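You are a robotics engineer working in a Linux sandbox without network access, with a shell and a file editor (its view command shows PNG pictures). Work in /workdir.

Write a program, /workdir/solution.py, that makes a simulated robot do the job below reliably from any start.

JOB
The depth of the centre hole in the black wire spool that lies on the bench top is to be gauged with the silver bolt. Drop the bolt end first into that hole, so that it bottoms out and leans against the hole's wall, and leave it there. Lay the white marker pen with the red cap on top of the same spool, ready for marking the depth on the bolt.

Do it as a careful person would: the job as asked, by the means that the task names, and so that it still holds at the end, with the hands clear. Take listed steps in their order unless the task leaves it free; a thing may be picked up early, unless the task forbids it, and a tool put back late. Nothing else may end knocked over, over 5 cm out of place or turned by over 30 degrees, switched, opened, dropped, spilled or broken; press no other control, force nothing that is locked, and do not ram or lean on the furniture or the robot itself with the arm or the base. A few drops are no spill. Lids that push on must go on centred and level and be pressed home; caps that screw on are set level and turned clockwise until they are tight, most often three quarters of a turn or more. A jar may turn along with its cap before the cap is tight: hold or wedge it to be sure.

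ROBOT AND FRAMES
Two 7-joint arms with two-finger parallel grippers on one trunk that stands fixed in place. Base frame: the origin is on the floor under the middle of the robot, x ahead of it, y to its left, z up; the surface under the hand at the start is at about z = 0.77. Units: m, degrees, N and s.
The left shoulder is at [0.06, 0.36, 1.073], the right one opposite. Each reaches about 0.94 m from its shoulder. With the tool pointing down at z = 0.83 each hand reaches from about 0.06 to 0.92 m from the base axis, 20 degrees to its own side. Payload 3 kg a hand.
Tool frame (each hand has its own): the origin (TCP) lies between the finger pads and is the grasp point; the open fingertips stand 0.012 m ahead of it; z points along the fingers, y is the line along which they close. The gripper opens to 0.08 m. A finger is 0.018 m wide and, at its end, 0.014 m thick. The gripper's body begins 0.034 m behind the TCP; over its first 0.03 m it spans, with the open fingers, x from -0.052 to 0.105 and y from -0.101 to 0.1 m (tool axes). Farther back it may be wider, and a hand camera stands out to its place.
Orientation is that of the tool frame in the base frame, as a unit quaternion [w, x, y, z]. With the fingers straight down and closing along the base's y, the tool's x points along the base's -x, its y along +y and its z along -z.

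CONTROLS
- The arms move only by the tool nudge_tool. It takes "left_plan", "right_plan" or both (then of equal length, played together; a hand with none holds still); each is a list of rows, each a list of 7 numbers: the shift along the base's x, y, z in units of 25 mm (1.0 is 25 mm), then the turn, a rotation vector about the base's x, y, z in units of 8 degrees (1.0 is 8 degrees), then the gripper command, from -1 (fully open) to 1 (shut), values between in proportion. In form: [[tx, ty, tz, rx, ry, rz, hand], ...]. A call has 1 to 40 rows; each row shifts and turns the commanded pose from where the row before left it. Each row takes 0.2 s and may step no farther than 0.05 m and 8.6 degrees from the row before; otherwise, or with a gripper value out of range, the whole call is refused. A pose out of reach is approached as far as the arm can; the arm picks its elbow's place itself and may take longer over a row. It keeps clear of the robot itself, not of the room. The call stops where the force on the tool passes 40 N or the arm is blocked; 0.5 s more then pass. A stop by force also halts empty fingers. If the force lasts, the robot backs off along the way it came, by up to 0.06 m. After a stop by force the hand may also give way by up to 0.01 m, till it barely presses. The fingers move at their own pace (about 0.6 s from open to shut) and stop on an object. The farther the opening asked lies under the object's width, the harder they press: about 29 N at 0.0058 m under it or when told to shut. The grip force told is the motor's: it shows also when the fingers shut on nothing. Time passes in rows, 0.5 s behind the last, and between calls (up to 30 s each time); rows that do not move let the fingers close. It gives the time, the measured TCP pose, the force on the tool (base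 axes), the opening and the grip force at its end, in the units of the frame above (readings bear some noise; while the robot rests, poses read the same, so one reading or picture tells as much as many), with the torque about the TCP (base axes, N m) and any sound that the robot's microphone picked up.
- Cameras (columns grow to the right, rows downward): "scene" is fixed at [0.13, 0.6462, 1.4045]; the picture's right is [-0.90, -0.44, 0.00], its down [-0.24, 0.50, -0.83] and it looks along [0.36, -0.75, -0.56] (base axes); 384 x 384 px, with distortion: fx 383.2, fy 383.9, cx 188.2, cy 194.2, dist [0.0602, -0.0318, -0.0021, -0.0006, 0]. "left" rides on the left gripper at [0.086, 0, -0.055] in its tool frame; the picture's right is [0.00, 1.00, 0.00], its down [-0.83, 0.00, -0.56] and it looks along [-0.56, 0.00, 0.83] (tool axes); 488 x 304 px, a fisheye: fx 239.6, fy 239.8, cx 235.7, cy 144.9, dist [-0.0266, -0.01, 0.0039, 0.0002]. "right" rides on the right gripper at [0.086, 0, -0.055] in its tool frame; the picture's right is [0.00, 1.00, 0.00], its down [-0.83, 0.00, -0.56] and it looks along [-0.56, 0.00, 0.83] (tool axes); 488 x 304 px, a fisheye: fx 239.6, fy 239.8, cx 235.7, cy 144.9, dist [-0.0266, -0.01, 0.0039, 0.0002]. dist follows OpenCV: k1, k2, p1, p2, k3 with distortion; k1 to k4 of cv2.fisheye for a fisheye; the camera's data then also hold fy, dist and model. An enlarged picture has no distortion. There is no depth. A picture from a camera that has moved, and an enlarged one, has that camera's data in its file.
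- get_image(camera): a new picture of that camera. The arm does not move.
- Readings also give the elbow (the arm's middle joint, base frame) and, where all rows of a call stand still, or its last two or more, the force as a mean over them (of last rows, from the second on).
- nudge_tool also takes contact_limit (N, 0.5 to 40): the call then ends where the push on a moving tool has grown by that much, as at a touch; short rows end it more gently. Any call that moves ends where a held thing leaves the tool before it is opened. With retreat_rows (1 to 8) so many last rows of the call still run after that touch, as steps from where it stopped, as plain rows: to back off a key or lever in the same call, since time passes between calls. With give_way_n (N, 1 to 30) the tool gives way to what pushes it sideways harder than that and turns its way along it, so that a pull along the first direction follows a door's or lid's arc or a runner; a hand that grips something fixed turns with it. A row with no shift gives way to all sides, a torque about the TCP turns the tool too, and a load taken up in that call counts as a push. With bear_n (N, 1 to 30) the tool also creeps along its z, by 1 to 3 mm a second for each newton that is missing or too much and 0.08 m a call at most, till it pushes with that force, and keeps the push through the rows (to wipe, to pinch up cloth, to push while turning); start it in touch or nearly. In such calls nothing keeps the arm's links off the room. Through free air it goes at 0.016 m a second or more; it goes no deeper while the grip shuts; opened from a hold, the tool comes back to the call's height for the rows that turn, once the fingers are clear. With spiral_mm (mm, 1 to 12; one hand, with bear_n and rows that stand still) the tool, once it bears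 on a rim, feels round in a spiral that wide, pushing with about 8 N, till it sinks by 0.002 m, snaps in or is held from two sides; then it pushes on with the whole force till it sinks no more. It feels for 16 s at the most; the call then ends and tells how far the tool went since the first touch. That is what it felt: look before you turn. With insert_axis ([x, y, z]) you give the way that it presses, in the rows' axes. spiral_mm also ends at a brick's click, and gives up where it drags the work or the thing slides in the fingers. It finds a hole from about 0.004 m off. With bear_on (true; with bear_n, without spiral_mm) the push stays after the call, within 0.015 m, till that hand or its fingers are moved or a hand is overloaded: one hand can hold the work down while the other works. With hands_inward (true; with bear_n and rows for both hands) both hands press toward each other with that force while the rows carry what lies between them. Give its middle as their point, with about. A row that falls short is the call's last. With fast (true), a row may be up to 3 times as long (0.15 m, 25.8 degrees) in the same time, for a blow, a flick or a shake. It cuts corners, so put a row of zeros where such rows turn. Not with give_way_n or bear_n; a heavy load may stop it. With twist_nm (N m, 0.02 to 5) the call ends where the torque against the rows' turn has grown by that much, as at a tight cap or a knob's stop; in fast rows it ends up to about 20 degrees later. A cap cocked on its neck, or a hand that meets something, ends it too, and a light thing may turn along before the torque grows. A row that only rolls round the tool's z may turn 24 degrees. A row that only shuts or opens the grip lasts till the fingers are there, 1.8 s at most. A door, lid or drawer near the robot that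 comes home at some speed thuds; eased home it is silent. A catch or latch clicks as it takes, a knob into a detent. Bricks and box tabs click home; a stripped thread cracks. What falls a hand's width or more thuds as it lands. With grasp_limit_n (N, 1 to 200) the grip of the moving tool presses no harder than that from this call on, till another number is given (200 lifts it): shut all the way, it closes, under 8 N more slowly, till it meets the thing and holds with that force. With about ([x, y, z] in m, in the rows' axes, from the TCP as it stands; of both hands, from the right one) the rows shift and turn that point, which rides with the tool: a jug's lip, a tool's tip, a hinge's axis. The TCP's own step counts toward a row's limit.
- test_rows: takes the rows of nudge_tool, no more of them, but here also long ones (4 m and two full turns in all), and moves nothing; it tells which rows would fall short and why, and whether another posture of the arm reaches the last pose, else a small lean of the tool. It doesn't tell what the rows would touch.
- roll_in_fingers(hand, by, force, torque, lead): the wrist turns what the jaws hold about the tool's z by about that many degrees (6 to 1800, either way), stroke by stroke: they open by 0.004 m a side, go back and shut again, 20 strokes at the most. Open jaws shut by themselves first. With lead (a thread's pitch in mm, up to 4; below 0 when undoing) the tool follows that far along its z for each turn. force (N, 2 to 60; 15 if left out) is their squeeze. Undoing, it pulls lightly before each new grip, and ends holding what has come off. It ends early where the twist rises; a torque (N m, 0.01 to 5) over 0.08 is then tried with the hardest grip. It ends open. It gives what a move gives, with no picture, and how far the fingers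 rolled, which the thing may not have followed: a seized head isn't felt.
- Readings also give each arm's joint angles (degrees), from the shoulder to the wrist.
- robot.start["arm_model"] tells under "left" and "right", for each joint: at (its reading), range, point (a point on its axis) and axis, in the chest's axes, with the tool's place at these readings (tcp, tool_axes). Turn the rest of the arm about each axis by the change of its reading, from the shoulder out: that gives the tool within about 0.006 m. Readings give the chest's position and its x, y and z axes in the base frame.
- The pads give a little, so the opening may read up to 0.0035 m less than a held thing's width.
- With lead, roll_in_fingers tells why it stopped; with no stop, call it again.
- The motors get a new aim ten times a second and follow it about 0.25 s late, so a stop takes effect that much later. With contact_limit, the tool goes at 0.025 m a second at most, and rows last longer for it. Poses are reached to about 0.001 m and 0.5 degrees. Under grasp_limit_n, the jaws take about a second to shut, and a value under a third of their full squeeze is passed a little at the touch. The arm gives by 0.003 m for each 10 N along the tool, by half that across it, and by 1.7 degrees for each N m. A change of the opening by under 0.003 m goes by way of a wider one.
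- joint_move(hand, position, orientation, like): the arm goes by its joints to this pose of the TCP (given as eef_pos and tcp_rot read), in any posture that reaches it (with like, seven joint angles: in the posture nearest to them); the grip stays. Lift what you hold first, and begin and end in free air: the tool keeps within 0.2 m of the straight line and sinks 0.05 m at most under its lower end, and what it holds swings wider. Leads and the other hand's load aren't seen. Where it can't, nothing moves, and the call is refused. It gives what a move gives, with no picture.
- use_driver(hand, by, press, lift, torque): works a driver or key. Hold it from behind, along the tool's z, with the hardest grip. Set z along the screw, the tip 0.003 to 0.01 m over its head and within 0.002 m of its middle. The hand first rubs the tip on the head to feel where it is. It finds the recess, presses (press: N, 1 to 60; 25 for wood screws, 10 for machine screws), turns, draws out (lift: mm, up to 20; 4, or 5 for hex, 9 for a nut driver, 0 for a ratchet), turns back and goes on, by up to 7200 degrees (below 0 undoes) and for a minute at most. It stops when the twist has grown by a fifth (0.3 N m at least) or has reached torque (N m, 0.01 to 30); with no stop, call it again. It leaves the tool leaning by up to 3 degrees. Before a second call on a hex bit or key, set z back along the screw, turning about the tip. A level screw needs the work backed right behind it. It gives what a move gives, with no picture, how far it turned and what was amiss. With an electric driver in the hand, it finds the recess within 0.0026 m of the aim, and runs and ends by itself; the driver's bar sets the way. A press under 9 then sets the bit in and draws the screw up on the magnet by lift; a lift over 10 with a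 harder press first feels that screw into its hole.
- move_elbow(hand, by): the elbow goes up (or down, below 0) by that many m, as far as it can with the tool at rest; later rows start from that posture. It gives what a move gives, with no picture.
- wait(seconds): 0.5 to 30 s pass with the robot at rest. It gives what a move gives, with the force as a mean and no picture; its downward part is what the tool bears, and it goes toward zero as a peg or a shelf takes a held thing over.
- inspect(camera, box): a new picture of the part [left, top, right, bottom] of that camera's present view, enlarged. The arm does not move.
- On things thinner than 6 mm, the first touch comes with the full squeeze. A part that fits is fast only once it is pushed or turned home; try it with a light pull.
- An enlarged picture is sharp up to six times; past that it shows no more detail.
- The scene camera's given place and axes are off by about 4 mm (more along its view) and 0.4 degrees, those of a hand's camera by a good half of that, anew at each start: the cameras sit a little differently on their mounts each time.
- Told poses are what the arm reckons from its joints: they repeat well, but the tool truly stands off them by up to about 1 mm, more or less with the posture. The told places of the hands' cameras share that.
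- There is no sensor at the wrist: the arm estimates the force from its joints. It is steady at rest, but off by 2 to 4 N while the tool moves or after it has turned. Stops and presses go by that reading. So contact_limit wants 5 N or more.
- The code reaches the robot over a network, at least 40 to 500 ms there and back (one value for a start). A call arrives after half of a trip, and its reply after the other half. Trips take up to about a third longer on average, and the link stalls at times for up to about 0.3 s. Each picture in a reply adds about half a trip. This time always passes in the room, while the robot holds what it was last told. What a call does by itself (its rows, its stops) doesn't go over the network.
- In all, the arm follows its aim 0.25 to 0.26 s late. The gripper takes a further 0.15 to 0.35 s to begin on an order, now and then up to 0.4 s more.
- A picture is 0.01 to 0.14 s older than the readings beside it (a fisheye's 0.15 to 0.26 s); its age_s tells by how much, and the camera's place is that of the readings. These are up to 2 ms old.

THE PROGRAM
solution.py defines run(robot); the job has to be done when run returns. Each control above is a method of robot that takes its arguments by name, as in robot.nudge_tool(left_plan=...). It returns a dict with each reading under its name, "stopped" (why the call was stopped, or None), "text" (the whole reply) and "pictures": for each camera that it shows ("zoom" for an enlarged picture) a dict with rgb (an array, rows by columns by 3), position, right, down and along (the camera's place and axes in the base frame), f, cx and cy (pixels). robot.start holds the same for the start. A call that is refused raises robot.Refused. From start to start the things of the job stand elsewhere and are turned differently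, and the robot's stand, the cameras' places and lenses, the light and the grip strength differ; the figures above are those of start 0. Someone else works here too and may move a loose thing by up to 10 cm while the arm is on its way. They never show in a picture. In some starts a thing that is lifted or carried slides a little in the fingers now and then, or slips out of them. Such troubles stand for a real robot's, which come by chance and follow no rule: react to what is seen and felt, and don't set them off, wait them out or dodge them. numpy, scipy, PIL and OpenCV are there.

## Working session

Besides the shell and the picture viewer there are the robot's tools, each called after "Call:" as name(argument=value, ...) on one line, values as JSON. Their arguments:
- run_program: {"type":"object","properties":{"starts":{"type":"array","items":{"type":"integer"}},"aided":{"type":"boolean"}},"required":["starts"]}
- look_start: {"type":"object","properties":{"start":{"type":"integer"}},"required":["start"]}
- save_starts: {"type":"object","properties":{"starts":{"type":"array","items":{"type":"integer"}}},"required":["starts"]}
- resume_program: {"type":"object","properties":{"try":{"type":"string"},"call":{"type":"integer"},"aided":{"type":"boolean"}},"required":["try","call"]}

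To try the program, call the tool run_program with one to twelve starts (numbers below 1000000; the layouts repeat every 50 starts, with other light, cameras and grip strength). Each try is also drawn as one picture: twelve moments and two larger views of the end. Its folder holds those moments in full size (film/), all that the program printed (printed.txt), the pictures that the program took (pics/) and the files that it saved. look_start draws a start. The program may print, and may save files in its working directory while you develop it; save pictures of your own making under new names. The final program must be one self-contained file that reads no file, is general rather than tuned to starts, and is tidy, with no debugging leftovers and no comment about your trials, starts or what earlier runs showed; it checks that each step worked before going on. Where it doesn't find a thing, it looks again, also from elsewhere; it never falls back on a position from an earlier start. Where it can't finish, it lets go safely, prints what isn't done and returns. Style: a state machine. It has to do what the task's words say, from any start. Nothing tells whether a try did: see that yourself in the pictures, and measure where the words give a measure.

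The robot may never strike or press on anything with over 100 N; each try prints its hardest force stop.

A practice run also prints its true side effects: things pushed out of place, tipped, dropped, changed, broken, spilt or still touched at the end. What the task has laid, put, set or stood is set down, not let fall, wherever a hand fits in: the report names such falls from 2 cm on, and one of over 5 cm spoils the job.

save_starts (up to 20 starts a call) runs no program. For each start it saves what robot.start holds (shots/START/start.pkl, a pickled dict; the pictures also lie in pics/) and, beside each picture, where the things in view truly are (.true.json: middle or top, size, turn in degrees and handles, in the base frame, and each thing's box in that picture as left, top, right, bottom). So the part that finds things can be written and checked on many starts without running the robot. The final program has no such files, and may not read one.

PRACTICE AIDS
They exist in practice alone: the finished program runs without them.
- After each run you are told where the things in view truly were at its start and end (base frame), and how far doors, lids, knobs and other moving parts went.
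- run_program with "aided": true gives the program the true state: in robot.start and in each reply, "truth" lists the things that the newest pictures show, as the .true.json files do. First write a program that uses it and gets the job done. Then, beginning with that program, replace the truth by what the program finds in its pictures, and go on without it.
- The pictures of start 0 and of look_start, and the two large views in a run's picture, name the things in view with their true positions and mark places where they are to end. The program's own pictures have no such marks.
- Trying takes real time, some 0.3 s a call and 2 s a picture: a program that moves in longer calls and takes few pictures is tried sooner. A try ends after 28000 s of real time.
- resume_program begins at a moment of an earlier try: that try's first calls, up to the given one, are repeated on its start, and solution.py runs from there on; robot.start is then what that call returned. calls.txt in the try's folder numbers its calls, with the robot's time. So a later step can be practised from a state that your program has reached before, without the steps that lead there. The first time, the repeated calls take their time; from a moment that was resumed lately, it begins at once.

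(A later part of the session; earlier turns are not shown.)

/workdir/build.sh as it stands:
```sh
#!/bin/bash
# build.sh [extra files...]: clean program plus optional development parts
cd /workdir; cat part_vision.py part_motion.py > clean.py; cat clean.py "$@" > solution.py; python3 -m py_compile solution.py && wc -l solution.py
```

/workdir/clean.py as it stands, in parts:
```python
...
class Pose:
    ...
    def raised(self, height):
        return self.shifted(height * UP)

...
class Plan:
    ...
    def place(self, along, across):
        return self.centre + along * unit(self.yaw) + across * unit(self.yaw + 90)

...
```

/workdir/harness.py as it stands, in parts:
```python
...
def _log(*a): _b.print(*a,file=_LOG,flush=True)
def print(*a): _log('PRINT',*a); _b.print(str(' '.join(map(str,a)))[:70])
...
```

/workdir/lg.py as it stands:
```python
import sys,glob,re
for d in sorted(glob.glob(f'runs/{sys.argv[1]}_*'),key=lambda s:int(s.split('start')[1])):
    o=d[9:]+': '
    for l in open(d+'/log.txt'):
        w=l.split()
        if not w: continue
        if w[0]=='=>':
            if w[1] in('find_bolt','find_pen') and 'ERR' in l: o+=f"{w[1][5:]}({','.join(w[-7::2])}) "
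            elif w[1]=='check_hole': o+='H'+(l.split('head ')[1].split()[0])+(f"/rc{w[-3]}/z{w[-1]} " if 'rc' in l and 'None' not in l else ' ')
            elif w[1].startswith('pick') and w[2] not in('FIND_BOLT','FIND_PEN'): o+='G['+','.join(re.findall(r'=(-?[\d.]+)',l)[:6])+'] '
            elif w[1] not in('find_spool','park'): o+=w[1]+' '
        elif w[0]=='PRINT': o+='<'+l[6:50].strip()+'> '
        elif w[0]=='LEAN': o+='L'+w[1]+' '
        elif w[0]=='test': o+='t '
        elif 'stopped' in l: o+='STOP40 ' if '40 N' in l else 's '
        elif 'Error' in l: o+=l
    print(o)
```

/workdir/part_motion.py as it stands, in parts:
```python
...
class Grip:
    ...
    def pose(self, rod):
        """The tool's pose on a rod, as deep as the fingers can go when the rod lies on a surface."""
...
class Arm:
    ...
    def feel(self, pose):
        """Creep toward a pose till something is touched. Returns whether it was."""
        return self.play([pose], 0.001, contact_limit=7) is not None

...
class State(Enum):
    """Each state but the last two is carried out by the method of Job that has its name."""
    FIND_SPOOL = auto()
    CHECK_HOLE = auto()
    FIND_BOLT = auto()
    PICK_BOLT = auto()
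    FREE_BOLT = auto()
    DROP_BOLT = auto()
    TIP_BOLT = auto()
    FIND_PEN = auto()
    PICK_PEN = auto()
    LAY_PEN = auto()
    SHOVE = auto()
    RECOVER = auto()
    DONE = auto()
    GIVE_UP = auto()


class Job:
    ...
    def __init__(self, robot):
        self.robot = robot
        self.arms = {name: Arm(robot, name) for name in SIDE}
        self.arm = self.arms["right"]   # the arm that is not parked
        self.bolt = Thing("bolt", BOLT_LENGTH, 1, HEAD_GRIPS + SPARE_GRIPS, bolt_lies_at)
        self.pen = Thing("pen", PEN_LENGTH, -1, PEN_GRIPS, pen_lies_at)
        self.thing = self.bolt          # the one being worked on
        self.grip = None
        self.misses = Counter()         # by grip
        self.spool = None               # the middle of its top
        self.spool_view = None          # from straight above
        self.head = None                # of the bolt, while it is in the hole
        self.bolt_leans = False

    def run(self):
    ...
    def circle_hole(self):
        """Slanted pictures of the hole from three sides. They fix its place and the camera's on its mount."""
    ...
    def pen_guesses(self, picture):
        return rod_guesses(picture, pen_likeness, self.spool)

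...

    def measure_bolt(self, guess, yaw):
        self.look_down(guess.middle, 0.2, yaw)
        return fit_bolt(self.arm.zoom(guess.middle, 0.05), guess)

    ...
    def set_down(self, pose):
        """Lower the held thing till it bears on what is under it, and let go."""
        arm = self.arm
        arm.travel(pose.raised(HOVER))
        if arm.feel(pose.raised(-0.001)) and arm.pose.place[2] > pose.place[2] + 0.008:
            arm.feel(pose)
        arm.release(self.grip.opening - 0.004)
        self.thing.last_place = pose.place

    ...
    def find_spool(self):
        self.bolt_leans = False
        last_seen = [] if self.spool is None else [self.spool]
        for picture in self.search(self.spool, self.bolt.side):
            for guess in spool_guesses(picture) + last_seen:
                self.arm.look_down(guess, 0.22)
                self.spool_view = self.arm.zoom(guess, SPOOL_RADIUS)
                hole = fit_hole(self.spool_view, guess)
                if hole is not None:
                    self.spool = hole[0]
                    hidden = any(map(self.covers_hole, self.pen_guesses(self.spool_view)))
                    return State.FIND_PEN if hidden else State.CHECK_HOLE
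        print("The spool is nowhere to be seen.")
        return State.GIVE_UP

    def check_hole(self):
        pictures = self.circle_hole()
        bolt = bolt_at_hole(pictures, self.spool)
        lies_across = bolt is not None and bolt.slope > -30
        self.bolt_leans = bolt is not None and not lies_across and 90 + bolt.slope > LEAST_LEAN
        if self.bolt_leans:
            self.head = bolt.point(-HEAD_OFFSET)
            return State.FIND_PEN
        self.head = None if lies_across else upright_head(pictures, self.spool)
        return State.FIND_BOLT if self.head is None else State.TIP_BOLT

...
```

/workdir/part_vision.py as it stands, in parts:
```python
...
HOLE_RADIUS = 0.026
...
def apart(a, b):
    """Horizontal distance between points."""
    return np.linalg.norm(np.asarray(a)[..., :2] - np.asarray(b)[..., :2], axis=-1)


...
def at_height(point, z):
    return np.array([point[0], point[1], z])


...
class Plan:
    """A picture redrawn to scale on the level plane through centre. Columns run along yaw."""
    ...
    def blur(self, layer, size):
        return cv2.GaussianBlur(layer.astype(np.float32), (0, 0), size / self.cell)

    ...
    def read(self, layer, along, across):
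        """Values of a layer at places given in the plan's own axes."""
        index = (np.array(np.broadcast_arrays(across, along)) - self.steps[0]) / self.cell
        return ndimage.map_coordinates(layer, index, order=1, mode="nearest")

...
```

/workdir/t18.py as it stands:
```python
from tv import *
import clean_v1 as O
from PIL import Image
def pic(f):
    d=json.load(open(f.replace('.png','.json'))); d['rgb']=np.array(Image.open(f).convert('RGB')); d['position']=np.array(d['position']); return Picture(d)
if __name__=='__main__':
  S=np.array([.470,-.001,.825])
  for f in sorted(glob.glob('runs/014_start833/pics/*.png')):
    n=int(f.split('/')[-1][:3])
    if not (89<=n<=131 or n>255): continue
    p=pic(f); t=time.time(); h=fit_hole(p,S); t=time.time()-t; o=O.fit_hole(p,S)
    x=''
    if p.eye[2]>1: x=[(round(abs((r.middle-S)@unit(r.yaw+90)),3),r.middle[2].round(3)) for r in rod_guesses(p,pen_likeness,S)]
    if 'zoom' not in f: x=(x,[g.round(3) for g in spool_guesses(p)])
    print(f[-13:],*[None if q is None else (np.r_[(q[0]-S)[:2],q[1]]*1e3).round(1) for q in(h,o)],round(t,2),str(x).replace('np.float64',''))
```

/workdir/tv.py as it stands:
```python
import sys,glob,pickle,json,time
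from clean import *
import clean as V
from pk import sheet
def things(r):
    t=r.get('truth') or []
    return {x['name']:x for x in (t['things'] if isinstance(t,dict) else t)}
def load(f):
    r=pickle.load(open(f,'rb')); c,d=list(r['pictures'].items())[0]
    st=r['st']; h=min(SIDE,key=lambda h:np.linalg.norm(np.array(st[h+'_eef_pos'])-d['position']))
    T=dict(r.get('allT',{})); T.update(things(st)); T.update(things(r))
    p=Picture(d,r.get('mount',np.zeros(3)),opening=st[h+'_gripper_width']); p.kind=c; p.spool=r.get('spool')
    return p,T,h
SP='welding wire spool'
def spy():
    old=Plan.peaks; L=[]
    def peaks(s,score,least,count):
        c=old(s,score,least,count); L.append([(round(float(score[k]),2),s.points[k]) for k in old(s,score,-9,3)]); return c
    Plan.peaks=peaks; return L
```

```bash
cd /workdir && cat > t19.py <<'E'
from t18 import *
def face(pictures,hole,thr):
    out=[]
    for p in pictures:
        plan=Plan(p,hole,0.03,0.0003); inside=apart(plan.points,hole)<HOLE_RADIUS-0.0005
        light=plan.blur(plan.light(),0.0003)
        out.append(2*ndimage.distance_transform_edt(inside&(light>np.percentile(light[inside],25)+thr)).max()*.3)
    return out
for d in sorted(glob.glob('runs/0*')):
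    F=sorted(glob.glob(d+'/*check_hole.pkl'))
    if len(F)<6 or d<'runs/008': continue
    P=[load(f) for f in F[-3:]]; T=P[0][1]
    if SP not in T: continue
    S=at_height(T[SP]['centre'],.825)
    E=[load(f)[0] for f in F[:3]]
    print(d[5:].ljust(12),T['bolt']['centre'][2] if 'bolt' in T else None,np.round(face([p[0] for p in P],S,.6)),np.round(face([p[0] for p in P],S,1.2)),'empty',np.round(face(E,S,.6)),np.round(face(E,S,1.2)))
E
python3 t19.py
```

```text
011_start14  0.798 [19. 17. 18.] [16. 13. 18.] empty [14. 10.  9.] [1. 9. 1.]
011_start2   0.799 [18. 18. 16.] [15. 17. 15.] empty [10. 10. 14.] [1. 8. 7.]
011_start47  0.799 [19. 18. 19.] [15. 17. 16.] empty [16.  8. 14.] [1. 6. 2.]
011_start7   0.785 [17. 11. 10.] [ 2. 10.  3.] empty [13.  7. 11.] [2. 5. 3.]
011_start8   0.799 [17. 17. 17.] [15. 17. 16.] empty [10. 11. 11.] [ 2. 10.  4.]
011_start9   0.799 [17. 19. 18.] [15. 18. 15.] empty [13. 11.  8.] [2. 9. 2.]
012_start12  0.792 [12. 11.  9.] [ 7. 10.  6.] empty [ 9.  8. 10.] [0. 6. 3.]
012_start16  0.797 [18. 17. 17.] [16. 14. 15.] empty [19. 10. 14.] [ 2. 10.  5.]
012_start17  0.798 [18. 20. 18.] [14. 18. 15.] empty [ 1.  8. 15.] [1. 5. 2.]
012_start18  0.798 [18. 18. 18.] [14. 17. 16.] empty [12. 11. 10.] [ 3. 10.  4.]
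012_start19  0.798 [19. 17. 17.] [15. 17. 16.] empty [14. 10. 11.] [1. 8. 2.]
012_start20  0.793 [13. 13. 14.] [ 8. 10.  8.] empty [16.  8. 11.] [2. 7. 3.]
013_start7   0.8 [19. 18. 20.] [14. 17. 17.] empty [13.  7. 10.] [2. 5. 3.]
```

```bash
cd /workdir && python3 - <<'E'
s=open('part_motion.py').read()
s=s.replace('''        self.bolt_leans = False
        last_seen =''','''        last_seen =''')
s=s.replace('''                    hidden = any(map(self.covers_hole, self.pen_guesses(self.spool_view)))
                    return State.FIND_PEN if hidden else State.CHECK_HOLE
''','''                    return State.UNCOVER_HOLE if self.hole_is_covered() else State.CHECK_HOLE
''')
s=s.replace('''    def measure_bolt(self, guess, yaw):''','''    def hole_is_covered(self):
        return self.pen.rod is not None and any(map(self.covers_hole, self.pen_guesses(self.spool_view)))

    def measure_bolt(self, guess, yaw):''')
s=s.replace('''    def check_hole(self):
        pictures = self.circle_hole()
''','''    def uncover_hole(self):
        """The pen hides the bolt: see to the pen first, and look at the bolt afterwards."""
        self.bolt_leans = False
        return State.FIND_PEN

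    def check_hole(self):
        pictures, leaned_before = self.circle_hole(), self.bolt_leans
''')
s=s.replace('''            return State.FIND_PEN
        self.head = None if lies_across''','''            return State.FIND_PEN
        if leaned_before:
            return State.FIND_SPOOL     # look once more before touching it
        self.head = None if lies_across''')
s=s.replace('''    CHECK_HOLE = auto()
''','''    UNCOVER_HOLE = auto()
    CHECK_HOLE = auto()
''')
open('part_motion.py','w').write(s)
E
cat > x_cover.py <<'E'

def _prelude(job,rec):
    """Lay the pen over the hole the first time."""
    old=job.lay_on_spool; n=[0]; rng=np.random.default_rng(int(1e4*rec.start['left_eef_pos'][0]))
    def lay(ring,cost):
        if job.thing is job.pen and n[0]==0:
            r=float(rng.choice([.001,.008,.015,.022])); near=bool(rng.integers(2)); _log('=> COVER%s%s x'%(r,near))
            ok=old(r,(lambda p:3000*apart(p,job.head)) if near else (lambda p:0)); n[0]+=ok; return ok
        return old(ring,cost)
    job.lay_on_spool=lay
E
./build.sh harness.py x_cover.py
```

```text
1073 solution.py
```

Call:
run_program(starts=[38,39,40,41,42,44], aided=true)

```text
start 38: the program ran to its end; ended at 287 s after 121 calls; force stops 0; side effects: none; picture: runs/015_start38/film.png
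truly, at the start (base frame, m): bolt middle [0.628, 0.254, 0.779], turned -45.0 degrees; welding wire spool middle [0.507, -0.02, 0.797], turned -96.0 degrees; marker pen middle [0.525, -0.242, 0.779], turned -102.0 degrees; abrasive sponge middle [0.715, -0.27, 0.786]; torch trigger middle [0.807, -0.183, 0.788], slid to -0.0 (shut 0.0, open 0.005); welding torch middle [0.811, -0.151, 0.788], turned -145.0 degrees; aluminium test plate middle [0.78, 0.225, 0.773], turned -92.0 degrees
truly, at the end (base frame, m): bolt middle [0.509, -0.018, 0.794], turned 25.0 degrees; welding wire spool middle [0.507, -0.02, 0.797], turned -96.0 degrees; marker pen middle [0.547, -0.008, 0.834], turned -75.0 degrees
truly, parts that move: torch trigger slides from 0 (shut) to 5 (open) mm: -0 at the start, -0 to -0 on the way, -0 at the end; arc switch turns from 0 (shut) to 60 (open) degrees: 0 at the start, 0 to 0 on the way, 0 at the end
Done: the bolt leans in the hole and the pen lies on the spool.

start 39: the program ran to its end; ended at 262 s after 121 calls; force stops 0; side effects: none; picture: runs/015_start39/film.png
truly, at the start (base frame, m): bolt middle [0.414, 0.281, 0.779], turned 88.0 degrees; welding wire spool middle [0.409, 0.006, 0.797], turned 99.0 degrees; marker pen middle [0.476, -0.193, 0.779], turned -126.0 degrees; abrasive sponge middle [0.615, -0.22, 0.786]; torch trigger middle [0.707, -0.133, 0.788], slid to -0.0 (shut 0.0, open 0.005); welding torch middle [0.711, -0.101, 0.788], turned -145.0 degrees; aluminium test plate middle [0.68, 0.275, 0.773], turned -92.0 degrees; gas nozzle middle [0.7, 0.062, 0.788], turned -145.0 degrees; wire brush middle [0.725, 0.5, 0.79], turned -86.0 degrees; front push clamp lever middle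 [0.927, 0.143, 0.969], turned to -0.0 degrees (shut 0.0, open 72.0); pliers middle [0.622, 0.51, 0.778], turned -94.0 degrees; rusty steel flat bar middle [0.8, 0.365, 0.772], turned -90.0 degrees
truly, at the end (base frame, m): bolt middle [0.409, 0.003, 0.798], turned 74.0 degrees; welding wire spool middle [0.409, 0.006, 0.797], turned 99.0 degrees; marker pen middle [0.37, 0.029, 0.834], turned -120.0 degrees; pliers middle [0.622, 0.51, 0.778], turned -94.0 degrees
truly, parts that move: torch trigger slides from 0 (shut) to 5 (open) mm: -0 at the start, -0 to -0 on the way, -0 at the end; front push clamp lever turns from 0 (shut) to 72 (open) degrees: -0 at the start, -0 to -0 on the way, -0 at the end
Done: the bolt leans in the hole and the pen lies on the spool.

start 40: the program ran to its end; ended at 399 s after 199 calls; force stops 0; side effects: none; picture: runs/015_start40/film.png
truly, at the start (base frame, m): bolt middle [0.499, 0.234, 0.779], turned 139.0 degrees; welding wire spool middle [0.467, 0.05, 0.797], turned 95.0 degrees; marker pen middle [0.494, -0.182, 0.779], turned 164.0 degrees; abrasive sponge middle [0.665, -0.27, 0.786]; torch trigger middle [0.757, -0.183, 0.788], slid to -0.0 (shut 0.0, open 0.005); welding torch middle [0.761, -0.151, 0.788], turned -145.0 degrees; pliers middle [0.672, 0.459, 0.778], turned -94.0 degrees; aluminium test plate middle [0.73, 0.225, 0.773], turned -92.0 degrees; wire brush middle [0.775, 0.45, 0.79], turned -86.0 degrees; gas nozzle middle [0.75, 0.012, 0.788], turned -145.0 degrees; rusty steel flat bar middle [0.85, 0.315, 0.772], turned -90.0 degrees
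truly, at the end (base frame, m): bolt middle [0.468, 0.047, 0.795], turned -42.0 degrees; welding wire spool middle [0.467, 0.05, 0.797], turned 95.0 degrees; marker pen middle [0.497, 0.02, 0.834], turned -135.0 degrees; pliers middle [0.672, 0.459, 0.778], turned -94.0 degrees
truly, parts that move: torch trigger slides from 0 (shut) to 5 (open) mm: -0 at the start, -0 to -0 on the way, -0 at the end
free_bolt: the held thing slipped out
drop_bolt: the held thing slipped out
Done: the bolt leans in the hole and the pen lies on the spool.

start 41: the program ran to its end; ended at 389 s after 199 calls; force stops 0; side effects: none; picture: runs/015_start41/film.png
truly, at the start (base frame, m): bolt middle [0.486, 0.229, 0.779], turned 94.0 degrees; welding wire spool middle [0.53, 0.0, 0.797], turned -90.0 degrees; marker pen middle [0.474, -0.295, 0.779], turned 164.0 degrees; aluminium test plate middle [0.73, 0.225, 0.773], turned -92.0 degrees; abrasive sponge middle [0.665, -0.27, 0.786]; gas nozzle middle [0.75, 0.012, 0.788], turned -145.0 degrees; pliers middle [0.672, 0.46, 0.778], turned -94.0 degrees; wire brush middle [0.775, 0.45, 0.79], turned -86.0 degrees; rusty steel flat bar middle [0.85, 0.315, 0.772], turned -90.0 degrees; torch trigger middle [0.757, -0.183, 0.788], slid to -0.0 (shut 0.0, open 0.005); welding torch middle [0.761, -0.151, 0.788], turned -145.0 degrees; front push clamp lever middle [0.977, 0.093, 0.969], turned to -0.0 degrees (shut 0.0, open 72.0)
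truly, at the end (base frame, m): bolt middle [0.527, 0.006, 0.8], turned -71.0 degrees; welding wire spool middle [0.53, 0.0, 0.797], turned -90.0 degrees; marker pen middle [0.53, 0.044, 0.834], turned -180.0 degrees; pliers middle [0.672, 0.46, 0.778], turned -94.0 degrees
truly, parts that move: torch trigger slides from 0 (shut) to 5 (open) mm: -0 at the start, -0 to -0 on the way, -0 at the end; front push clamp lever turns from 0 (shut) to 72 (open) degrees: -0 at the start, -0 to -0 on the way, -0 at the end
drop_bolt: the held thing slipped out
drop_bolt: the held thing slipped out
drop_bolt: the held thing slipped out
Done: the bolt leans in the hole and the pen lies on the spool.

start 42: the program ran to its end; ended at 302 s after 127 calls; force stops 0; side effects: none; picture: runs/015_start42/film.png
truly, at the start (base frame, m): bolt middle [0.596, 0.372, 0.779], turned -139.0 degrees; welding wire spool middle [0.53, 0.0, 0.797], turned -90.0 degrees; marker pen middle [0.501, -0.252, 0.779], turned 110.0 degrees; aluminium test plate middle [0.73, 0.225, 0.773], turned -92.0 degrees; abrasive sponge middle [0.665, -0.27, 0.786]; pliers middle [0.672, 0.459, 0.778], turned -94.0 degrees; torch trigger middle [0.757, -0.183, 0.788], slid to -0.0 (shut 0.0, open 0.005); wire brush middle [0.775, 0.45, 0.79], turned -86.0 degrees; welding torch middle [0.761, -0.151, 0.788], turned -145.0 degrees; gas nozzle middle [0.75, 0.012, 0.788], turned -145.0 degrees; rusty steel flat bar middle [0.85, 0.315, 0.772], turned -90.0 degrees
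truly, at the end (base frame, m): bolt middle [0.529, 0.001, 0.794], turned 129.0 degrees; welding wire spool middle [0.53, 0.0, 0.797], turned -90.0 degrees; marker pen middle [0.49, -0.013, 0.834], turned 105.0 degrees; pliers middle [0.672, 0.459, 0.778], turned -94.0 degrees
truly, parts that move: torch trigger slides from 0 (shut) to 5 (open) mm: -0 at the start, -0 to -0 on the way, -0 at the end; front push clamp lever turns from 0 (shut) to 72 (open) degrees: -0 at the start, -0 to -0 on the way, -0 at the end; front push clamp link turns from 0 (shut) to 36 (open) degrees: -0 at the start, -0 to -0 on the way, -0 at the end; arc switch turns from 0 (shut) to 60 (open) degrees: 0 at the start, 0 to 0 on the way, 0 at the end; work lamp switch turns from 0 (shut) to 60 (open) degrees: 60 at the start, 60 to 60 on the way, 60 at the end
Done: the bolt leans in the hole and the pen lies on the spool.

start 44: the program ran to its end; ended at 265 s after 121 calls; force stops 1, the hardest at 40 N; side effects: none; picture: runs/015_start44/film.png
truly, at the start (base frame, m): bolt middle [0.569, 0.117, 0.779], turned -99.0 degrees; welding wire spool middle [0.53, -0.05, 0.797], turned -90.0 degrees; marker pen middle [0.49, -0.355, 0.779], turned -6.0 degrees; aluminium test plate middle [0.73, 0.175, 0.773], turned -92.0 degrees; abrasive sponge middle [0.665, -0.32, 0.786]; gas nozzle middle [0.75, -0.038, 0.788], turned -145.0 degrees; wire brush middle [0.775, 0.4, 0.79], turned -86.0 degrees; front push clamp lever middle [0.977, 0.043, 0.969], turned to -0.0 degrees (shut 0.0, open 72.0); rusty steel flat bar middle [0.85, 0.265, 0.772], turned -90.0 degrees; torch trigger middle [0.757, -0.233, 0.788], slid to -0.0 (shut 0.0, open 0.005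); welding torch middle [0.761, -0.201, 0.788], turned -145.0 degrees; pliers middle [0.672, 0.41, 0.778], turned -94.0 degrees; front push clamp link middle [0.989, 0.043, 0.938], turned to -0.0 degrees (shut 0.0, open 36.0)
truly, at the end (base frame, m): bolt middle [0.523, -0.048, 0.799], turned 11.0 degrees; welding wire spool middle [0.53, -0.05, 0.797], turned -90.0 degrees; marker pen middle [0.551, -0.09, 0.834], turned 30.0 degrees; pliers middle [0.672, 0.41, 0.778], turned -94.0 degrees; abrasive sponge middle [0.665, -0.32, 0.786]
truly, parts that move: front push clamp lever turns from 0 (shut) to 72 (open) degrees: -0 at the start, -0 to -0 on the way, -0 at the end; torch trigger slides from 0 (shut) to 5 (open) mm: -0 at the start, -0 to -0 on the way, -0 at the end; front push clamp link turns from 0 (shut) to 36 (open) degrees: -0 at the start, -0 to -0 on the way, -0 at the end
Done: the bolt leans in the hole and the pen lies on the spool.
```

```bash
cd /workdir && python3 lg.py 015 | sed 's/-0.022000000000000002,0.018/head/g'; grep -n "stopped" runs/015_start44/log.txt | cut -c1-330; n=$(grep -n "stopped" runs/015_start44/log.txt | head -1 | cut -d: -f1); grep -n -A22 "STATE pick_pen" runs/015_start44/log.txt | tail -23 | sed 's/weld.*//' | cut -c1-300 | head -16
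```

```text
start38: L@0.20 HNone bolt(-0.3,0.0,0.0,1.0) G[head,0,-15,0.0,0.0] drop_bolt L23@0.47 H17.0/rc6.1/z0.799 pen(1.6,1.1,0.0,-0.1) G[0,0.017,180,0,0,0.0] COVER0.022True s lay_pen uncover_hole pen(2.1,1.4,0.0,-0.3) G[0,0.017,180,0,0,0.0] lay_pen L41@0.62 H17.0/rc2.8/z0.794 pen(1.6,1.1,0.0,-0.2) <Done: the bolt leans in the hole and the pen> 
start39: L@0.21 HNone bolt(0.5,0.0,0.0,1.0) G[head,180,28,0.0,0.0] drop_bolt L21@0.50 H6.9/rc5.0/z0.799 pen(1.3,0.1,0.0,-0.1) G[0,0.017,180,0,0,0.0] COVER0.022False s lay_pen uncover_hole pen(1.2,0.7,0.0,-0.3) G[0,0.017,180,0,0,0.0] lay_pen L26@0.53 H13.9/rc3.0/z0.798 pen(0.9,-0.5,0.0,-0.1) <Done: the bolt leans in the hole and the pen> 
start40: L@0.21 HNone bolt(-0.5,0.8,0.0,1.0) G[0.0,0.057,90,0,0.0,0] s <free_bolt: the held thing slipped out> free_bolt recover L@0.22 HNone bolt(0.2,0.4,0.0,1.0) G[0.0,0.057,90,0,0.0,0] free_bolt bolt(-1.8,2.2,0.0,1.0) G[head,0,-15,0.0,0.0] s <drop_bolt: the held thing slipped out> drop_bolt recover L90@0.68 HNone bolt(-0.9,-0.7,0.0,1.0) G[head,0,-15,0.0,0.0] drop_bolt L26@0.65 H16.4/rc3.6/z0.799 pen(0.4,2.7,0.0,-0.1) G[0,0.017,180,0,0,0.0] COVER0.022True lay_pen uncover_hole pen(1.9,2.1,0.0,-0.0) G[0,0.017,180,0,0,0.0] lay_pen L46@0.75 H16.6/rc3.2/z0.795 pen(1.8,3.1,0.0,-0.5) <Done: the bolt leans in the hole and the pen> 
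start41: L@0.20 HNone bolt(-1.1,0.4,0.0,1.0) G[head,180,28,0.0,0.0] s <drop_bolt: the held thing slipped out> drop_bolt recover L@0.19 HNone bolt(-1.0,1.7,2.0,4.0) G[head,180,28,0.0,0.0] s <drop_bolt: the held thing slipped out> drop_bolt recover L@0.20 HNone bolt(-0.5,-0.6,4.0,0.0) G[head,180,28,0.0,0.0] s <drop_bolt: the held thing slipped out> drop_bolt recover L@0.21 HNone bolt(0.8,1.5,3.0,3.0) G[head,0,-15,0.0,0.0] drop_bolt L21@0.57 H19.2/rc10.0/z0.798 pen(1.2,2.0,0.0,0.2) G[0,0.017,180,0,0,0.0] COVER0.022True s lay_pen uncover_hole pen(1.0,1.5,0.0,-0.4) G[0,0.017,180,0,0,0.0] s lay_pen L12@0.52 H8.6/rc6.7/z0.8 pen(1.0,1.3,0.0,-0.3) <Done: the bolt leans in the hole and the pen> 
start42: L@0.22 HNone bolt(-2.0,-0.6,0.0,3.0) G[head,180,28,0.0,0.0] drop_bolt L26@0.58 H16.4/rc6.4/z0.799 pen(2.2,1.6,0.0,-0.8) G[0,0.017,0,0,0,0.0] COVER0.008False lay_pen uncover_hole pen(2.2,1.7,0.0,-0.1) G[0,0.017,0,0,0,0.0] lay_pen L47@0.71 H17.6/rc1.4/z0.794 pen(1.9,1.7,0.0,-0.3) <Done: the bolt leans in the hole and the pen> 
start44: L@0.19 HNone bolt(-0.1,0.6,0.0,1.0) G[head,0,-15,0.0,0.0] drop_bolt L22@0.49 H18.1/rc5.8/z0.799 pen(1.5,-0.5,0.0,-0.6) G[0,0.017,0,0,0,0.0] COVER0.022False s lay_pen uncover_hole pen(1.2,-0.2,0.0,-0.6) G[0,0.017,0,0,0,0.0] STOP40 lay_pen L21@0.60 H16.1/rc7.3/z0.799 pen(0.9,-0.7,0.0,-0.1) <Done: the bolt leans in the hole and the pen> 
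79:  mv 169.9 r 34 feel [0.5305, -0.0723, 0.841] w 0.0159 F [1.0, 0.9, 1.8] [2, 25, 28, 126, -22, 33, 47] stopped in row 33 (right hand): the force on the tool changed by as much as was asked; the | bolt[0.525, -0.054, 0.799]y41.0t69 mark[0.53, -0.074, 0.835]y0.0t0 weld[0.53, -0.05, 0.797]y-90.0t0
110:  mv 219.6 r 3  [0.5523, -0.0886, 0.8373] w 0.0291 F [-0.6, -0.3, -0.1] [-3, 28, 31, 124, -25, 35, 16] stopped in row 1 (right hand): the force on the tool passed its limit at 40 N (the reading | bolt[0.523, -0.048, 0.799]y11.0t76 mark[0.551, -0.09, 0.834]y30.0t0 weld[0.53, -0.05, 0.797]y-90.0t0
99:STATE pick_pen
100-  mv 195.2 r 9  [0.5315, -0.0742, 0.869] w 0.0309 F [0.8, -1.9, 0.1] [0, 22, 31, 127, -18, 36, 44]  | bolt[0.523, -0.047, 0.799]y4.0t78 mark[0.53, -0.074, 0.834]y0.0t0 
101-  pic 28 right
102-  mv 203.2 r 33 feel [0.5316, -0.0743, 0.8385] w 0.0309 F [0.2, 0.7, -0.3] [2, 25, 28, 126, -22, 33, 47]  | bolt[0.523, -0.047, 0.799]y4.0t78 mark[0.53, -0.074, 0.834]y0.0t0 
103-  mv 205.0 r 3  [0.5316, -0.0743, 0.8384] w 0.0156 F [0.1, 0.7, -0.3] [2, 25, 28, 126, -22, 33, 47]  | bolt[0.523, -0.048, 0.799]y11.0t76 mark[0.53, -0.076, 0.834]y0.0t1 
104-=> pick_pen LAY_PEN Grip(along=0, width=0.017, turn=0, pitch=0, roll=0, skew=0.0, cost=0.0)
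105-STATE lay_pen
106-  mv 208.2 r 10  [0.5516, -0.0878, 0.8747] w 0.0156 F [0.0, 1.1, -1.3] [-5, 23, 34, 124, -21, 38, 14]  | bolt[0.523, -0.048, 0.799]y11.0t76 mark[0.55, -0.09, 0.87]y30.0t1 
107-  pic 29 right
108-  mv 210.6 r 5  [0.5524, -0.0884, 0.8693] w 0.0156 F [-0.2, 2.1, -0.3] [-5, 24, 34, 124, -22, 38, 14]  | bolt[0.523, -0.048, 0.799]y11.0t76 mark[0.551, -0.091, 0.865]y30.0t1 
109-  mv 218.2 r 34 feel [0.5519, -0.0882, 0.8385] w 0.0156 F [0.0, -0.5, 3.4] [-3, 28, 31, 124, -25, 34, 16]  | bolt[0.523, -0.048, 0.799]y11.0t76 mark[0.551, -0.09, 0.834]y30.0t1 
110-  mv 219.6 r 3  [0.5523, -0.0886, 0.8373] w 0.0291 F [-0.6, -0.3, -0.1] [-3, 28, 31, 124, -25, 35, 16] stopped in row 1 (right hand): the force on the tool passed its limit at 40 N (the reading | bolt[0.523, -0.048, 0.799]y11.0t76 mark[0.551, -0.09, 0.834]y30.0t0 
111-=> lay_pen FIND_SPOOL 
112-STATE find_spool
113-  mv 221.2 r 4  [0.5516, -0.0888, 0.8748] w 0.0267 F [0.1, 0.2, 0.6] [-5, 23, 34, 124, -21, 38, 13]  | bolt[0.523, -0.048, 0.799]y11.0t76 mark[0.551, -0.09, 0.834]y30.0t0 
114-  mv 225.2 r 10  [0.5838, -0.0507, 1.0231] w 0.0801 F [-0.6, -1.7, 0.1] [1, 32, 33, 85, -2, 90, 34]  | bolt[0.523, -0.048, 0.799]y11.0t76 mark[0.551, -0.09, 0.834]y30.0t0 
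```

```bash
cd /workdir && python3 - <<'E'
s=open('part_motion.py').read()
s=s.replace('''        if arm.feel(pose.raised(-0.001)) and arm.pose.place[2] > pose.place[2] + 0.008:
            arm.feel(pose)
''','''        if arm.feel(pose) and arm.pose.place[2] > pose.place[2] + 0.008:
            arm.feel(pose)      # a drooping end has touched first
''')
open('part_motion.py','w').write(s)
E
./build.sh && cmp solution.py clean.py
```

```text
1011 solution.py
```

Call:
run_program(starts=[2045,2146,2248,2300,2401,2502,2603,2704,2805,2906,3007,3108])

```text
start 2045: the program ran to its end; ended at 199 s after 94 calls; force stops 0; side effects: none; picture: runs/016_start2045/film.png
truly, at the start (base frame, m): bolt middle [0.494, 0.179, 0.779], turned -112.0 degrees; welding wire spool middle [0.522, 0.015, 0.797], turned 180.0 degrees; marker pen middle [0.493, -0.228, 0.779], turned 129.0 degrees; aluminium test plate middle [0.78, 0.225, 0.773], turned -92.0 degrees; abrasive sponge middle [0.715, -0.27, 0.786]; gas nozzle middle [0.8, 0.012, 0.788], turned -145.0 degrees; torch trigger middle [0.807, -0.183, 0.788], slid to -0.0 (shut 0.0, open 0.005); pliers middle [0.722, 0.459, 0.778], turned -94.0 degrees
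truly, at the end (base frame, m): bolt middle [0.518, 0.01, 0.799], turned 49.0 degrees; welding wire spool middle [0.522, 0.015, 0.797], turned 180.0 degrees; marker pen middle [0.561, 0.035, 0.834], turned 120.0 degrees
truly, parts that move: torch trigger slides from 0 (shut) to 5 (open) mm: -0 at the start, -0 to -0 on the way, -0 at the end
Done: the bolt leans in the hole and the pen lies on the spool.

start 2146: the program ran to its end; ended at 280 s after 139 calls; force stops 0; side effects: none; picture: runs/016_start2146/film.png
truly, at the start (base frame, m): bolt middle [0.561, 0.313, 0.779], turned 3.0 degrees; welding wire spool middle [0.457, 0.146, 0.797], turned 101.0 degrees; marker pen middle [0.467, -0.144, 0.779], turned -123.0 degrees; abrasive sponge middle [0.665, -0.22, 0.786]; torch trigger middle [0.757, -0.133, 0.788], slid to -0.0 (shut 0.0, open 0.005); welding torch middle [0.761, -0.101, 0.788], turned -145.0 degrees; pliers middle [0.672, 0.509, 0.778], turned -94.0 degrees; gas nozzle middle [0.75, 0.062, 0.788], turned -145.0 degrees; wire brush middle [0.775, 0.5, 0.79], turned -86.0 degrees; aluminium test plate middle [0.73, 0.275, 0.773], turned -92.0 degrees; arc switch middle [0.738, 0.685, 0.832], turned to 0.0 degrees (shut 0.0, open 60.0); front push clamp lever middle [0.977, 0.143, 0.969], turned to -0.0 degrees (shut 0.0, open 72.0)
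truly, at the end (base frame, m): bolt middle [0.455, 0.14, 0.799], turned 82.0 degrees; welding wire spool middle [0.457, 0.146, 0.797], turned 101.0 degrees; marker pen middle [0.419, 0.169, 0.834], turned -120.0 degrees; pliers middle [0.672, 0.509, 0.778], turned -94.0 degrees
truly, parts that move: torch trigger slides from 0 (shut) to 5 (open) mm: -0 at the start, -0 to -0 on the way, -0 at the end; arc switch turns from 0 (shut) to 60 (open) degrees: 0 at the start, 0 to 0 on the way, 0 at the end; front push clamp lever turns from 0 (shut) to 72 (open) degrees: -0 at the start, -0 to -0 on the way, -0 at the end; front push clamp link turns from 0 (shut) to 36 (open) degrees: -0 at the start, -0 to -0 on the way, -0 at the end
free_bolt: the held thing slipped out
Done: the bolt leans in the hole and the pen lies on the spool.

start 2248: the program ran to its end; ended at 281 s after 112 calls; force stops 0; side effects: none; picture: runs/016_start2248/film.png
truly, at the start (base frame, m): bolt middle [0.403, 0.172, 0.779], turned 57.0 degrees; welding wire spool middle [0.53, 0.0, 0.797], turned -90.0 degrees; marker pen middle [0.425, -0.292, 0.779], turned 178.0 degrees; aluminium test plate middle [0.73, 0.225, 0.773], turned -92.0 degrees; wire brush middle [0.775, 0.45, 0.79], turned -86.0 degrees; abrasive sponge middle [0.665, -0.27, 0.786]; pliers middle [0.672, 0.459, 0.778], turned -94.0 degrees; rusty steel flat bar middle [0.85, 0.315, 0.772], turned -90.0 degrees; front push clamp lever middle [0.977, 0.093, 0.969], turned to -0.0 degrees (shut 0.0, open 72.0); torch trigger middle [0.757, -0.183, 0.788], slid to -0.0 (shut 0.0, open 0.005); gas nozzle middle [0.75, 0.012, 0.788], turned -145.0 degrees; front push clamp link middle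 [0.989, 0.093, 0.938], turned to -0.0 degrees (shut 0.0, open 36.0); welding torch middle [0.761, -0.151, 0.788], turned -145.0 degrees
truly, at the end (base frame, m): bolt middle [0.523, -0.002, 0.799], turned 46.0 degrees; welding wire spool middle [0.53, 0.0, 0.797], turned -90.0 degrees; marker pen middle [0.552, -0.036, 0.834], turned -150.0 degrees; pliers middle [0.672, 0.459, 0.778], turned -94.0 degrees
truly, parts that move: front push clamp lever turns from 0 (shut) to 72 (open) degrees: -0 at the start, -0 to -0 on the way, -0 at the end; torch trigger slides from 0 (shut) to 5 (open) mm: -0 at the start, -0 to -0 on the way, -0 at the end; front push clamp link turns from 0 (shut) to 36 (open) degrees: -0 at the start, -0 to -0 on the way, -0 at the end
Done: the bolt leans in the hole and the pen lies on the spool.

start 2300: the program ran to its end; ended at 195 s after 94 calls; force stops 0; side effects: none; picture: runs/016_start2300/film.png
truly, at the start (base frame, m): bolt middle [0.548, 0.254, 0.779], turned 70.0 degrees; welding wire spool middle [0.48, 0.05, 0.797], turned -90.0 degrees; marker pen middle [0.42, -0.208, 0.779], turned 17.0 degrees; abrasive sponge middle [0.615, -0.22, 0.786]; torch trigger middle [0.707, -0.133, 0.788], slid to -0.0 (shut 0.0, open 0.005); welding torch middle [0.711, -0.101, 0.788], turned -145.0 degrees; aluminium test plate middle [0.68, 0.275, 0.773], turned -92.0 degrees; gas nozzle middle [0.7, 0.062, 0.788], turned -145.0 degrees
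truly, at the end (base frame, m): bolt middle [0.475, 0.045, 0.799], turned 67.0 degrees; welding wire spool middle [0.48, 0.05, 0.797], turned -90.0 degrees; marker pen middle [0.468, 0.091, 0.834], turned 15.0 degrees; pliers middle [0.622, 0.509, 0.778], turned -94.0 degrees
truly, parts that move: torch trigger slides from 0 (shut) to 5 (open) mm: -0 at the start, -0 to -0 on the way, -0 at the end; front push clamp lever turns from 0 (shut) to 72 (open) degrees: -0 at the start, -0 to -0 on the way, -0 at the end; front push clamp link turns from 0 (shut) to 36 (open) degrees: -0 at the start, -0 to -0 on the way, -0 at the end; arc switch turns from 0 (shut) to 60 (open) degrees: 0 at the start, 0 to 0 on the way, 0 at the end
Done: the bolt leans in the hole and the pen lies on the spool.

start 2401: the program ran to its end; ended at 186 s after 94 calls; force stops 0; side effects: none; picture: runs/016_start2401/film.png
truly, at the start (base frame, m): bolt middle [0.51, 0.447, 0.779], turned 109.0 degrees; welding wire spool middle [0.48, 0.05, 0.797], turned -90.0 degrees; marker pen middle [0.409, -0.105, 0.779], turned 5.0 degrees; pliers middle [0.622, 0.509, 0.778], turned -94.0 degrees; torch trigger middle [0.707, -0.133, 0.788], slid to -0.0 (shut 0.0, open 0.005); welding torch middle [0.711, -0.101, 0.788], turned -145.0 degrees; abrasive sponge middle [0.615, -0.22, 0.786]; aluminium test plate middle [0.68, 0.275, 0.773], turned -92.0 degrees; gas nozzle middle [0.7, 0.062, 0.788], turned -145.0 degrees; wire brush middle [0.725, 0.5, 0.79], turned -86.0 degrees; front push clamp lever middle [0.927, 0.143, 0.969], turned to -0.0 degrees (shut 0.0, open 72.0)
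truly, at the end (base frame, m): bolt middle [0.485, 0.045, 0.799], turned 118.0 degrees; welding wire spool middle [0.48, 0.05, 0.797], turned -90.0 degrees; marker pen middle [0.468, 0.091, 0.834], turned 15.0 degrees; pliers middle [0.622, 0.509, 0.778], turned -94.0 degrees
truly, parts that move: torch trigger slides from 0 (shut) to 5 (open) mm: -0 at the start, -0 to -0 on the way, -0 at the end; front push clamp lever turns from 0 (shut) to 72 (open) degrees: -0 at the start, -0 to -0 on the way, -0 at the end; front push clamp link turns from 0 (shut) to 36 (open) degrees: -0 at the start, -0 to -0 on the way, -0 at the end; arc switch turns from 0 (shut) to 60 (open) degrees: 0 at the start, 0 to 0 on the way, 0 at the end; work lamp switch turns from 0 (shut) to 60 (open) degrees: 60 at the start, 60 to 60 on the way, 60 at the end
Done: the bolt leans in the hole and the pen lies on the spool.

start 2502: the program ran to its end; ended at 294 s after 130 calls; force stops 0; side effects: none; picture: runs/016_start2502/film.png
truly, at the start (base frame, m): bolt middle [0.495, 0.348, 0.779], turned 92.0 degrees; welding wire spool middle [0.53, 0.05, 0.797], turned -90.0 degrees; marker pen middle [0.529, -0.137, 0.779], turned 63.0 degrees; abrasive sponge middle [0.665, -0.22, 0.786]; torch trigger middle [0.757, -0.133, 0.788], slid to -0.0 (shut 0.0, open 0.005); welding torch middle [0.761, -0.101, 0.788], turned -145.0 degrees; aluminium test plate middle [0.73, 0.275, 0.773], turned -92.0 degrees
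truly, at the end (base frame, m): bolt middle [0.524, 0.044, 0.798], turned 68.0 degrees; welding wire spool middle [0.53, 0.05, 0.797], turned -90.0 degrees; marker pen middle [0.568, 0.026, 0.834], turned 60.0 degrees; pliers middle [0.672, 0.509, 0.778], turned -94.0 degrees
truly, parts that move: torch trigger slides from 0 (shut) to 5 (open) mm: -0 at the start, -0 to -0 on the way, -0 at the end; front push clamp lever turns from 0 (shut) to 72 (open) degrees: -0 at the start, -0 to -0 on the way, -0 at the end; front push clamp link turns from 0 (shut) to 36 (open) degrees: -0 at the start, -0 to -0 on the way, -0 at the end; arc switch turns from 0 (shut) to 60 (open) degrees: 0 at the start, 0 to 0 on the way, 0 at the end
The bolt has moved.
drop_bolt: the held thing slipped out
Done: the bolt leans in the hole and the pen lies on the spool.

start 2603: the program ran to its end; ended at 208 s after 104 calls; force stops 0; side effects: none; picture: runs/016_start2603/film.png
truly, at the start (base frame, m): bolt middle [0.393, 0.323, 0.779], turned -83.0 degrees; welding wire spool middle [0.53, 0.0, 0.797], turned -90.0 degrees; marker pen middle [0.505, -0.258, 0.779], turned 4.0 degrees; abrasive sponge middle [0.665, -0.27, 0.786]; torch trigger middle [0.757, -0.183, 0.788], slid to -0.0 (shut 0.0, open 0.005); welding torch middle [0.761, -0.151, 0.788], turned -145.0 degrees; pliers middle [0.672, 0.459, 0.778], turned -94.0 degrees; aluminium test plate middle [0.73, 0.225, 0.773], turned -92.0 degrees; gas nozzle middle [0.75, 0.012, 0.788], turned -145.0 degrees; wire brush middle [0.775, 0.45, 0.79], turned -86.0 degrees
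truly, at the end (base frame, m): bolt middle [0.531, -0.007, 0.799], turned 82.0 degrees; welding wire spool middle [0.53, 0.0, 0.797], turned -90.0 degrees; marker pen middle [0.518, 0.039, 0.834], turned 15.0 degrees; pliers middle [0.672, 0.459, 0.778], turned -94.0 degrees
truly, parts that move: torch trigger slides from 0 (shut) to 5 (open) mm: -0 at the start, -0 to -0 on the way, -0 at the end; arc switch turns from 0 (shut) to 60 (open) degrees: 0 at the start, 0 to 0 on the way, 0 at the end
The bolt has moved.
Done: the bolt leans in the hole and the pen lies on the spool.

start 2704: the program ran to its end; ended at 202 s after 94 calls; force stops 0; side effects: none; picture: runs/016_start2704/film.png
truly, at the start (base frame, m): bolt middle [0.605, 0.355, 0.779], turned 92.0 degrees; welding wire spool middle [0.503, 0.106, 0.797], turned 88.0 degrees; marker pen middle [0.503, -0.185, 0.779], turned 41.0 degrees; abrasive sponge middle [0.715, -0.22, 0.786]; torch trigger middle [0.807, -0.133, 0.788], slid to -0.0 (shut 0.0, open 0.005); welding torch middle [0.811, -0.101, 0.788], turned -145.0 degrees; gas nozzle middle [0.8, 0.062, 0.788], turned -145.0 degrees
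truly, at the end (base frame, m): bolt middle [0.505, 0.1, 0.799], turned 90.0 degrees; welding wire spool middle [0.503, 0.106, 0.797], turned 88.0 degrees; marker pen middle [0.472, 0.136, 0.834], turned 45.0 degrees
truly, parts that move: torch trigger slides from 0 (shut) to 5 (open) mm: -0 at the start, -0 to -0 on the way, -0 at the end; arc switch turns from 0 (shut) to 60 (open) degrees: 0 at the start, 0 to 0 on the way, 0 at the end; front push clamp link turns from 0 (shut) to 36 (open) degrees: -0 at the start, -0 to -0 on the way, -0 at the end; work lamp switch turns from 0 (shut) to 60 (open) degrees: 60 at the start, 60 to 60 on the way, 60 at the end
Done: the bolt leans in the hole and the pen lies on the spool.

start 2805: the program ran to its end; ended at 272 s after 120 calls; force stops 0; side effects: none; picture: runs/016_start2805/film.png
truly, at the start (base frame, m): bolt middle [0.529, 0.151, 0.779], turned 122.0 degrees; welding wire spool middle [0.52, -0.123, 0.797], turned 3.0 degrees; marker pen middle [0.474, -0.332, 0.779], turned 22.0 degrees; abrasive sponge middle [0.715, -0.32, 0.786]; aluminium test plate middle [0.78, 0.175, 0.773], turned -92.0 degrees; torch trigger middle [0.807, -0.233, 0.788], slid to -0.0 (shut 0.0, open 0.005); welding torch middle [0.811, -0.201, 0.788], turned -145.0 degrees; gas nozzle middle [0.8, -0.038, 0.788], turned -145.0 degrees
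truly, at the end (base frame, m): bolt middle [0.519, -0.116, 0.799], turned -96.0 degrees; welding wire spool middle [0.52, -0.123, 0.797], turned 3.0 degrees; marker pen middle [0.541, -0.162, 0.834], turned 30.0 degrees
truly, parts that move: torch trigger slides from 0 (shut) to 5 (open) mm: -0 at the start, -0 to -0 on the way, -0 at the end
drop_bolt: the held thing slipped out
Done: the bolt leans in the hole and the pen lies on the spool.

start 2906: the program ran to its end; ended at 315 s after 146 calls; force stops 0; side effects: none; picture: runs/016_start2906/film.png
truly, at the start (base frame, m): bolt middle [0.585, 0.097, 0.779], turned -67.0 degrees; welding wire spool middle [0.404, -0.011, 0.797], turned 103.0 degrees; marker pen middle [0.393, -0.207, 0.779], turned 10.0 degrees; aluminium test plate middle [0.68, 0.225, 0.773], turned -92.0 degrees; abrasive sponge middle [0.615, -0.27, 0.786]; gas nozzle middle [0.7, 0.012, 0.788], turned -145.0 degrees; wire brush middle [0.725, 0.45, 0.79], turned -86.0 degrees; pliers middle [0.622, 0.46, 0.778], turned -94.0 degrees; torch trigger middle [0.707, -0.183, 0.788], slid to -0.0 (shut 0.0, open 0.005); rusty steel flat bar middle [0.8, 0.315, 0.772], turned -90.0 degrees; welding torch middle [0.711, -0.151, 0.788], turned -145.0 degrees; front push clamp lever middle [0.927, 0.093, 0.969], turned to -0.0 degrees (shut 0.0, open 72.0); front push clamp link middle [0.939, 0.093, 0.938], turned to -0.0 degrees (shut 0.0, open 36.0)
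truly, at the end (base frame, m): bolt middle [0.4, -0.019, 0.799], turned 36.0 degrees; welding wire spool middle [0.404, -0.011, 0.797], turned 102.0 degrees; marker pen middle [0.392, 0.028, 0.834], turned 15.0 degrees; pliers middle [0.622, 0.46, 0.778], turned -94.0 degrees; abrasive sponge middle [0.615, -0.27, 0.786]; arc switch middle [0.688, 0.635, 0.832], turned to 0.0 degrees (shut 0.0, open 60.0)
truly, parts that move: torch trigger slides from 0 (shut) to 5 (open) mm: -0 at the start, -0 to -0 on the way, -0 at the end; front push clamp lever turns from 0 (shut) to 72 (open) degrees: -0 at the start, -0 to -0 on the way, -0 at the end; front push clamp link turns from 0 (shut) to 36 (open) degrees: -0 at the start, -0 to -0 on the way, -0 at the end; front push clamp plunger slides from 0 (shut) to 35 (open) mm: 0.7 at the start, 0.7 to 0.7 on the way, 0.7 at the end; arc switch turns from 0 (shut) to 60 (open) degrees: 0 at the start, 0 to 0 on the way, 0 at the end
drop_bolt: the held thing slipped out
drop_bolt: the held thing slipped out
Done: the bolt leans in the hole and the pen lies on the spool.

start 3007: the program ran to its end; ended at 190 s after 94 calls; force stops 0; side effects: none; picture: runs/016_start3007/film.png
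truly, at the start (base frame, m): bolt middle [0.58, 0.248, 0.779], turned 122.0 degrees; welding wire spool middle [0.41, 0.032, 0.797], turned 86.0 degrees; marker pen middle [0.428, -0.269, 0.779], turned -26.0 degrees; abrasive sponge middle [0.615, -0.27, 0.786]; torch trigger middle [0.707, -0.183, 0.788], slid to -0.0 (shut 0.0, open 0.005); welding torch middle [0.711, -0.151, 0.788], turned -145.0 degrees; gas nozzle middle [0.7, 0.012, 0.788], turned -145.0 degrees; aluminium test plate middle [0.68, 0.225, 0.773], turned -92.0 degrees; front push clamp lever middle [0.927, 0.093, 0.969], turned to -0.0 degrees (shut 0.0, open 72.0); pliers middle [0.622, 0.459, 0.778], turned -94.0 degrees; front push clamp link middle [0.939, 0.093, 0.938], turned to -0.0 degrees (shut 0.0, open 36.0)
truly, at the end (base frame, m): bolt middle [0.415, 0.04, 0.798], turned -121.0 degrees; welding wire spool middle [0.41, 0.032, 0.797], turned 86.0 degrees; marker pen middle [0.407, -0.013, 0.834], turned 0.0 degrees; pliers middle [0.622, 0.459, 0.778], turned -94.0 degrees; abrasive sponge middle [0.615, -0.27, 0.786]; arc switch middle [0.688, 0.635, 0.832], turned to 0.0 degrees (shut 0.0, open 60.0)
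truly, parts that move: torch trigger slides from 0 (shut) to 5 (open) mm: -0 at the start, -0 to -0 on the way, -0 at the end; front push clamp lever turns from 0 (shut) to 72 (open) degrees: -0 at the start, -0 to -0 on the way, -0 at the end; front push clamp link turns from 0 (shut) to 36 (open) degrees: -0 at the start, -0 to -0 on the way, -0 at the end; arc switch turns from 0 (shut) to 60 (open) degrees: 0 at the start, 0 to 0 on the way, 0 at the end
Done: the bolt leans in the hole and the pen lies on the spool.

start 3108: the program ran to its end; ended at 263 s after 104 calls; force stops 0; side effects: none; picture: runs/016_start3108/film.png
truly, at the start (base frame, m): bolt middle [0.477, 0.295, 0.779], turned -90.0 degrees; welding wire spool middle [0.53, 0.0, 0.797], turned -90.0 degrees; marker pen middle [0.509, -0.19, 0.779], turned -143.0 degrees; abrasive sponge middle [0.665, -0.27, 0.786]; torch trigger middle [0.757, -0.183, 0.788], slid to -0.0 (shut 0.0, open 0.005); welding torch middle [0.761, -0.151, 0.788], turned -145.0 degrees; aluminium test plate middle [0.73, 0.225, 0.773], turned -92.0 degrees; gas nozzle middle [0.75, 0.012, 0.788], turned -145.0 degrees; pliers middle [0.672, 0.459, 0.778], turned -94.0 degrees; wire brush middle [0.775, 0.45, 0.79], turned -86.0 degrees; rusty steel flat bar middle [0.85, 0.315, 0.772], turned -90.0 degrees
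truly, at the end (base frame, m): bolt middle [0.53, -0.005, 0.799], turned 70.0 degrees; welding wire spool middle [0.53, 0.0, 0.797], turned -90.0 degrees; marker pen middle [0.5, 0.032, 0.834], turned -135.0 degrees; pliers middle [0.672, 0.459, 0.778], turned -94.0 degrees
truly, parts that move: torch trigger slides from 0 (shut) to 5 (open) mm: -0 at the start, -0 to -0 on the way, -0 at the end; front push clamp lever turns from 0 (shut) to 72 (open) degrees: -0 at the start, -0 to -0 on the way, -0 at the end; front push clamp link turns from 0 (shut) to 36 (open) degrees: -0 at the start, -0 to -0 on the way, -0 at the end; arc switch turns from 0 (shut) to 60 (open) degrees: 0 at the start, 0 to 0 on the way, 0 at the end; work lamp switch turns from 0 (shut) to 60 (open) degrees: 60 at the start, 60 to 60 on the way, 60 at the end
The bolt has moved.
Done: the bolt leans in the hole and the pen lies on the spool.
```

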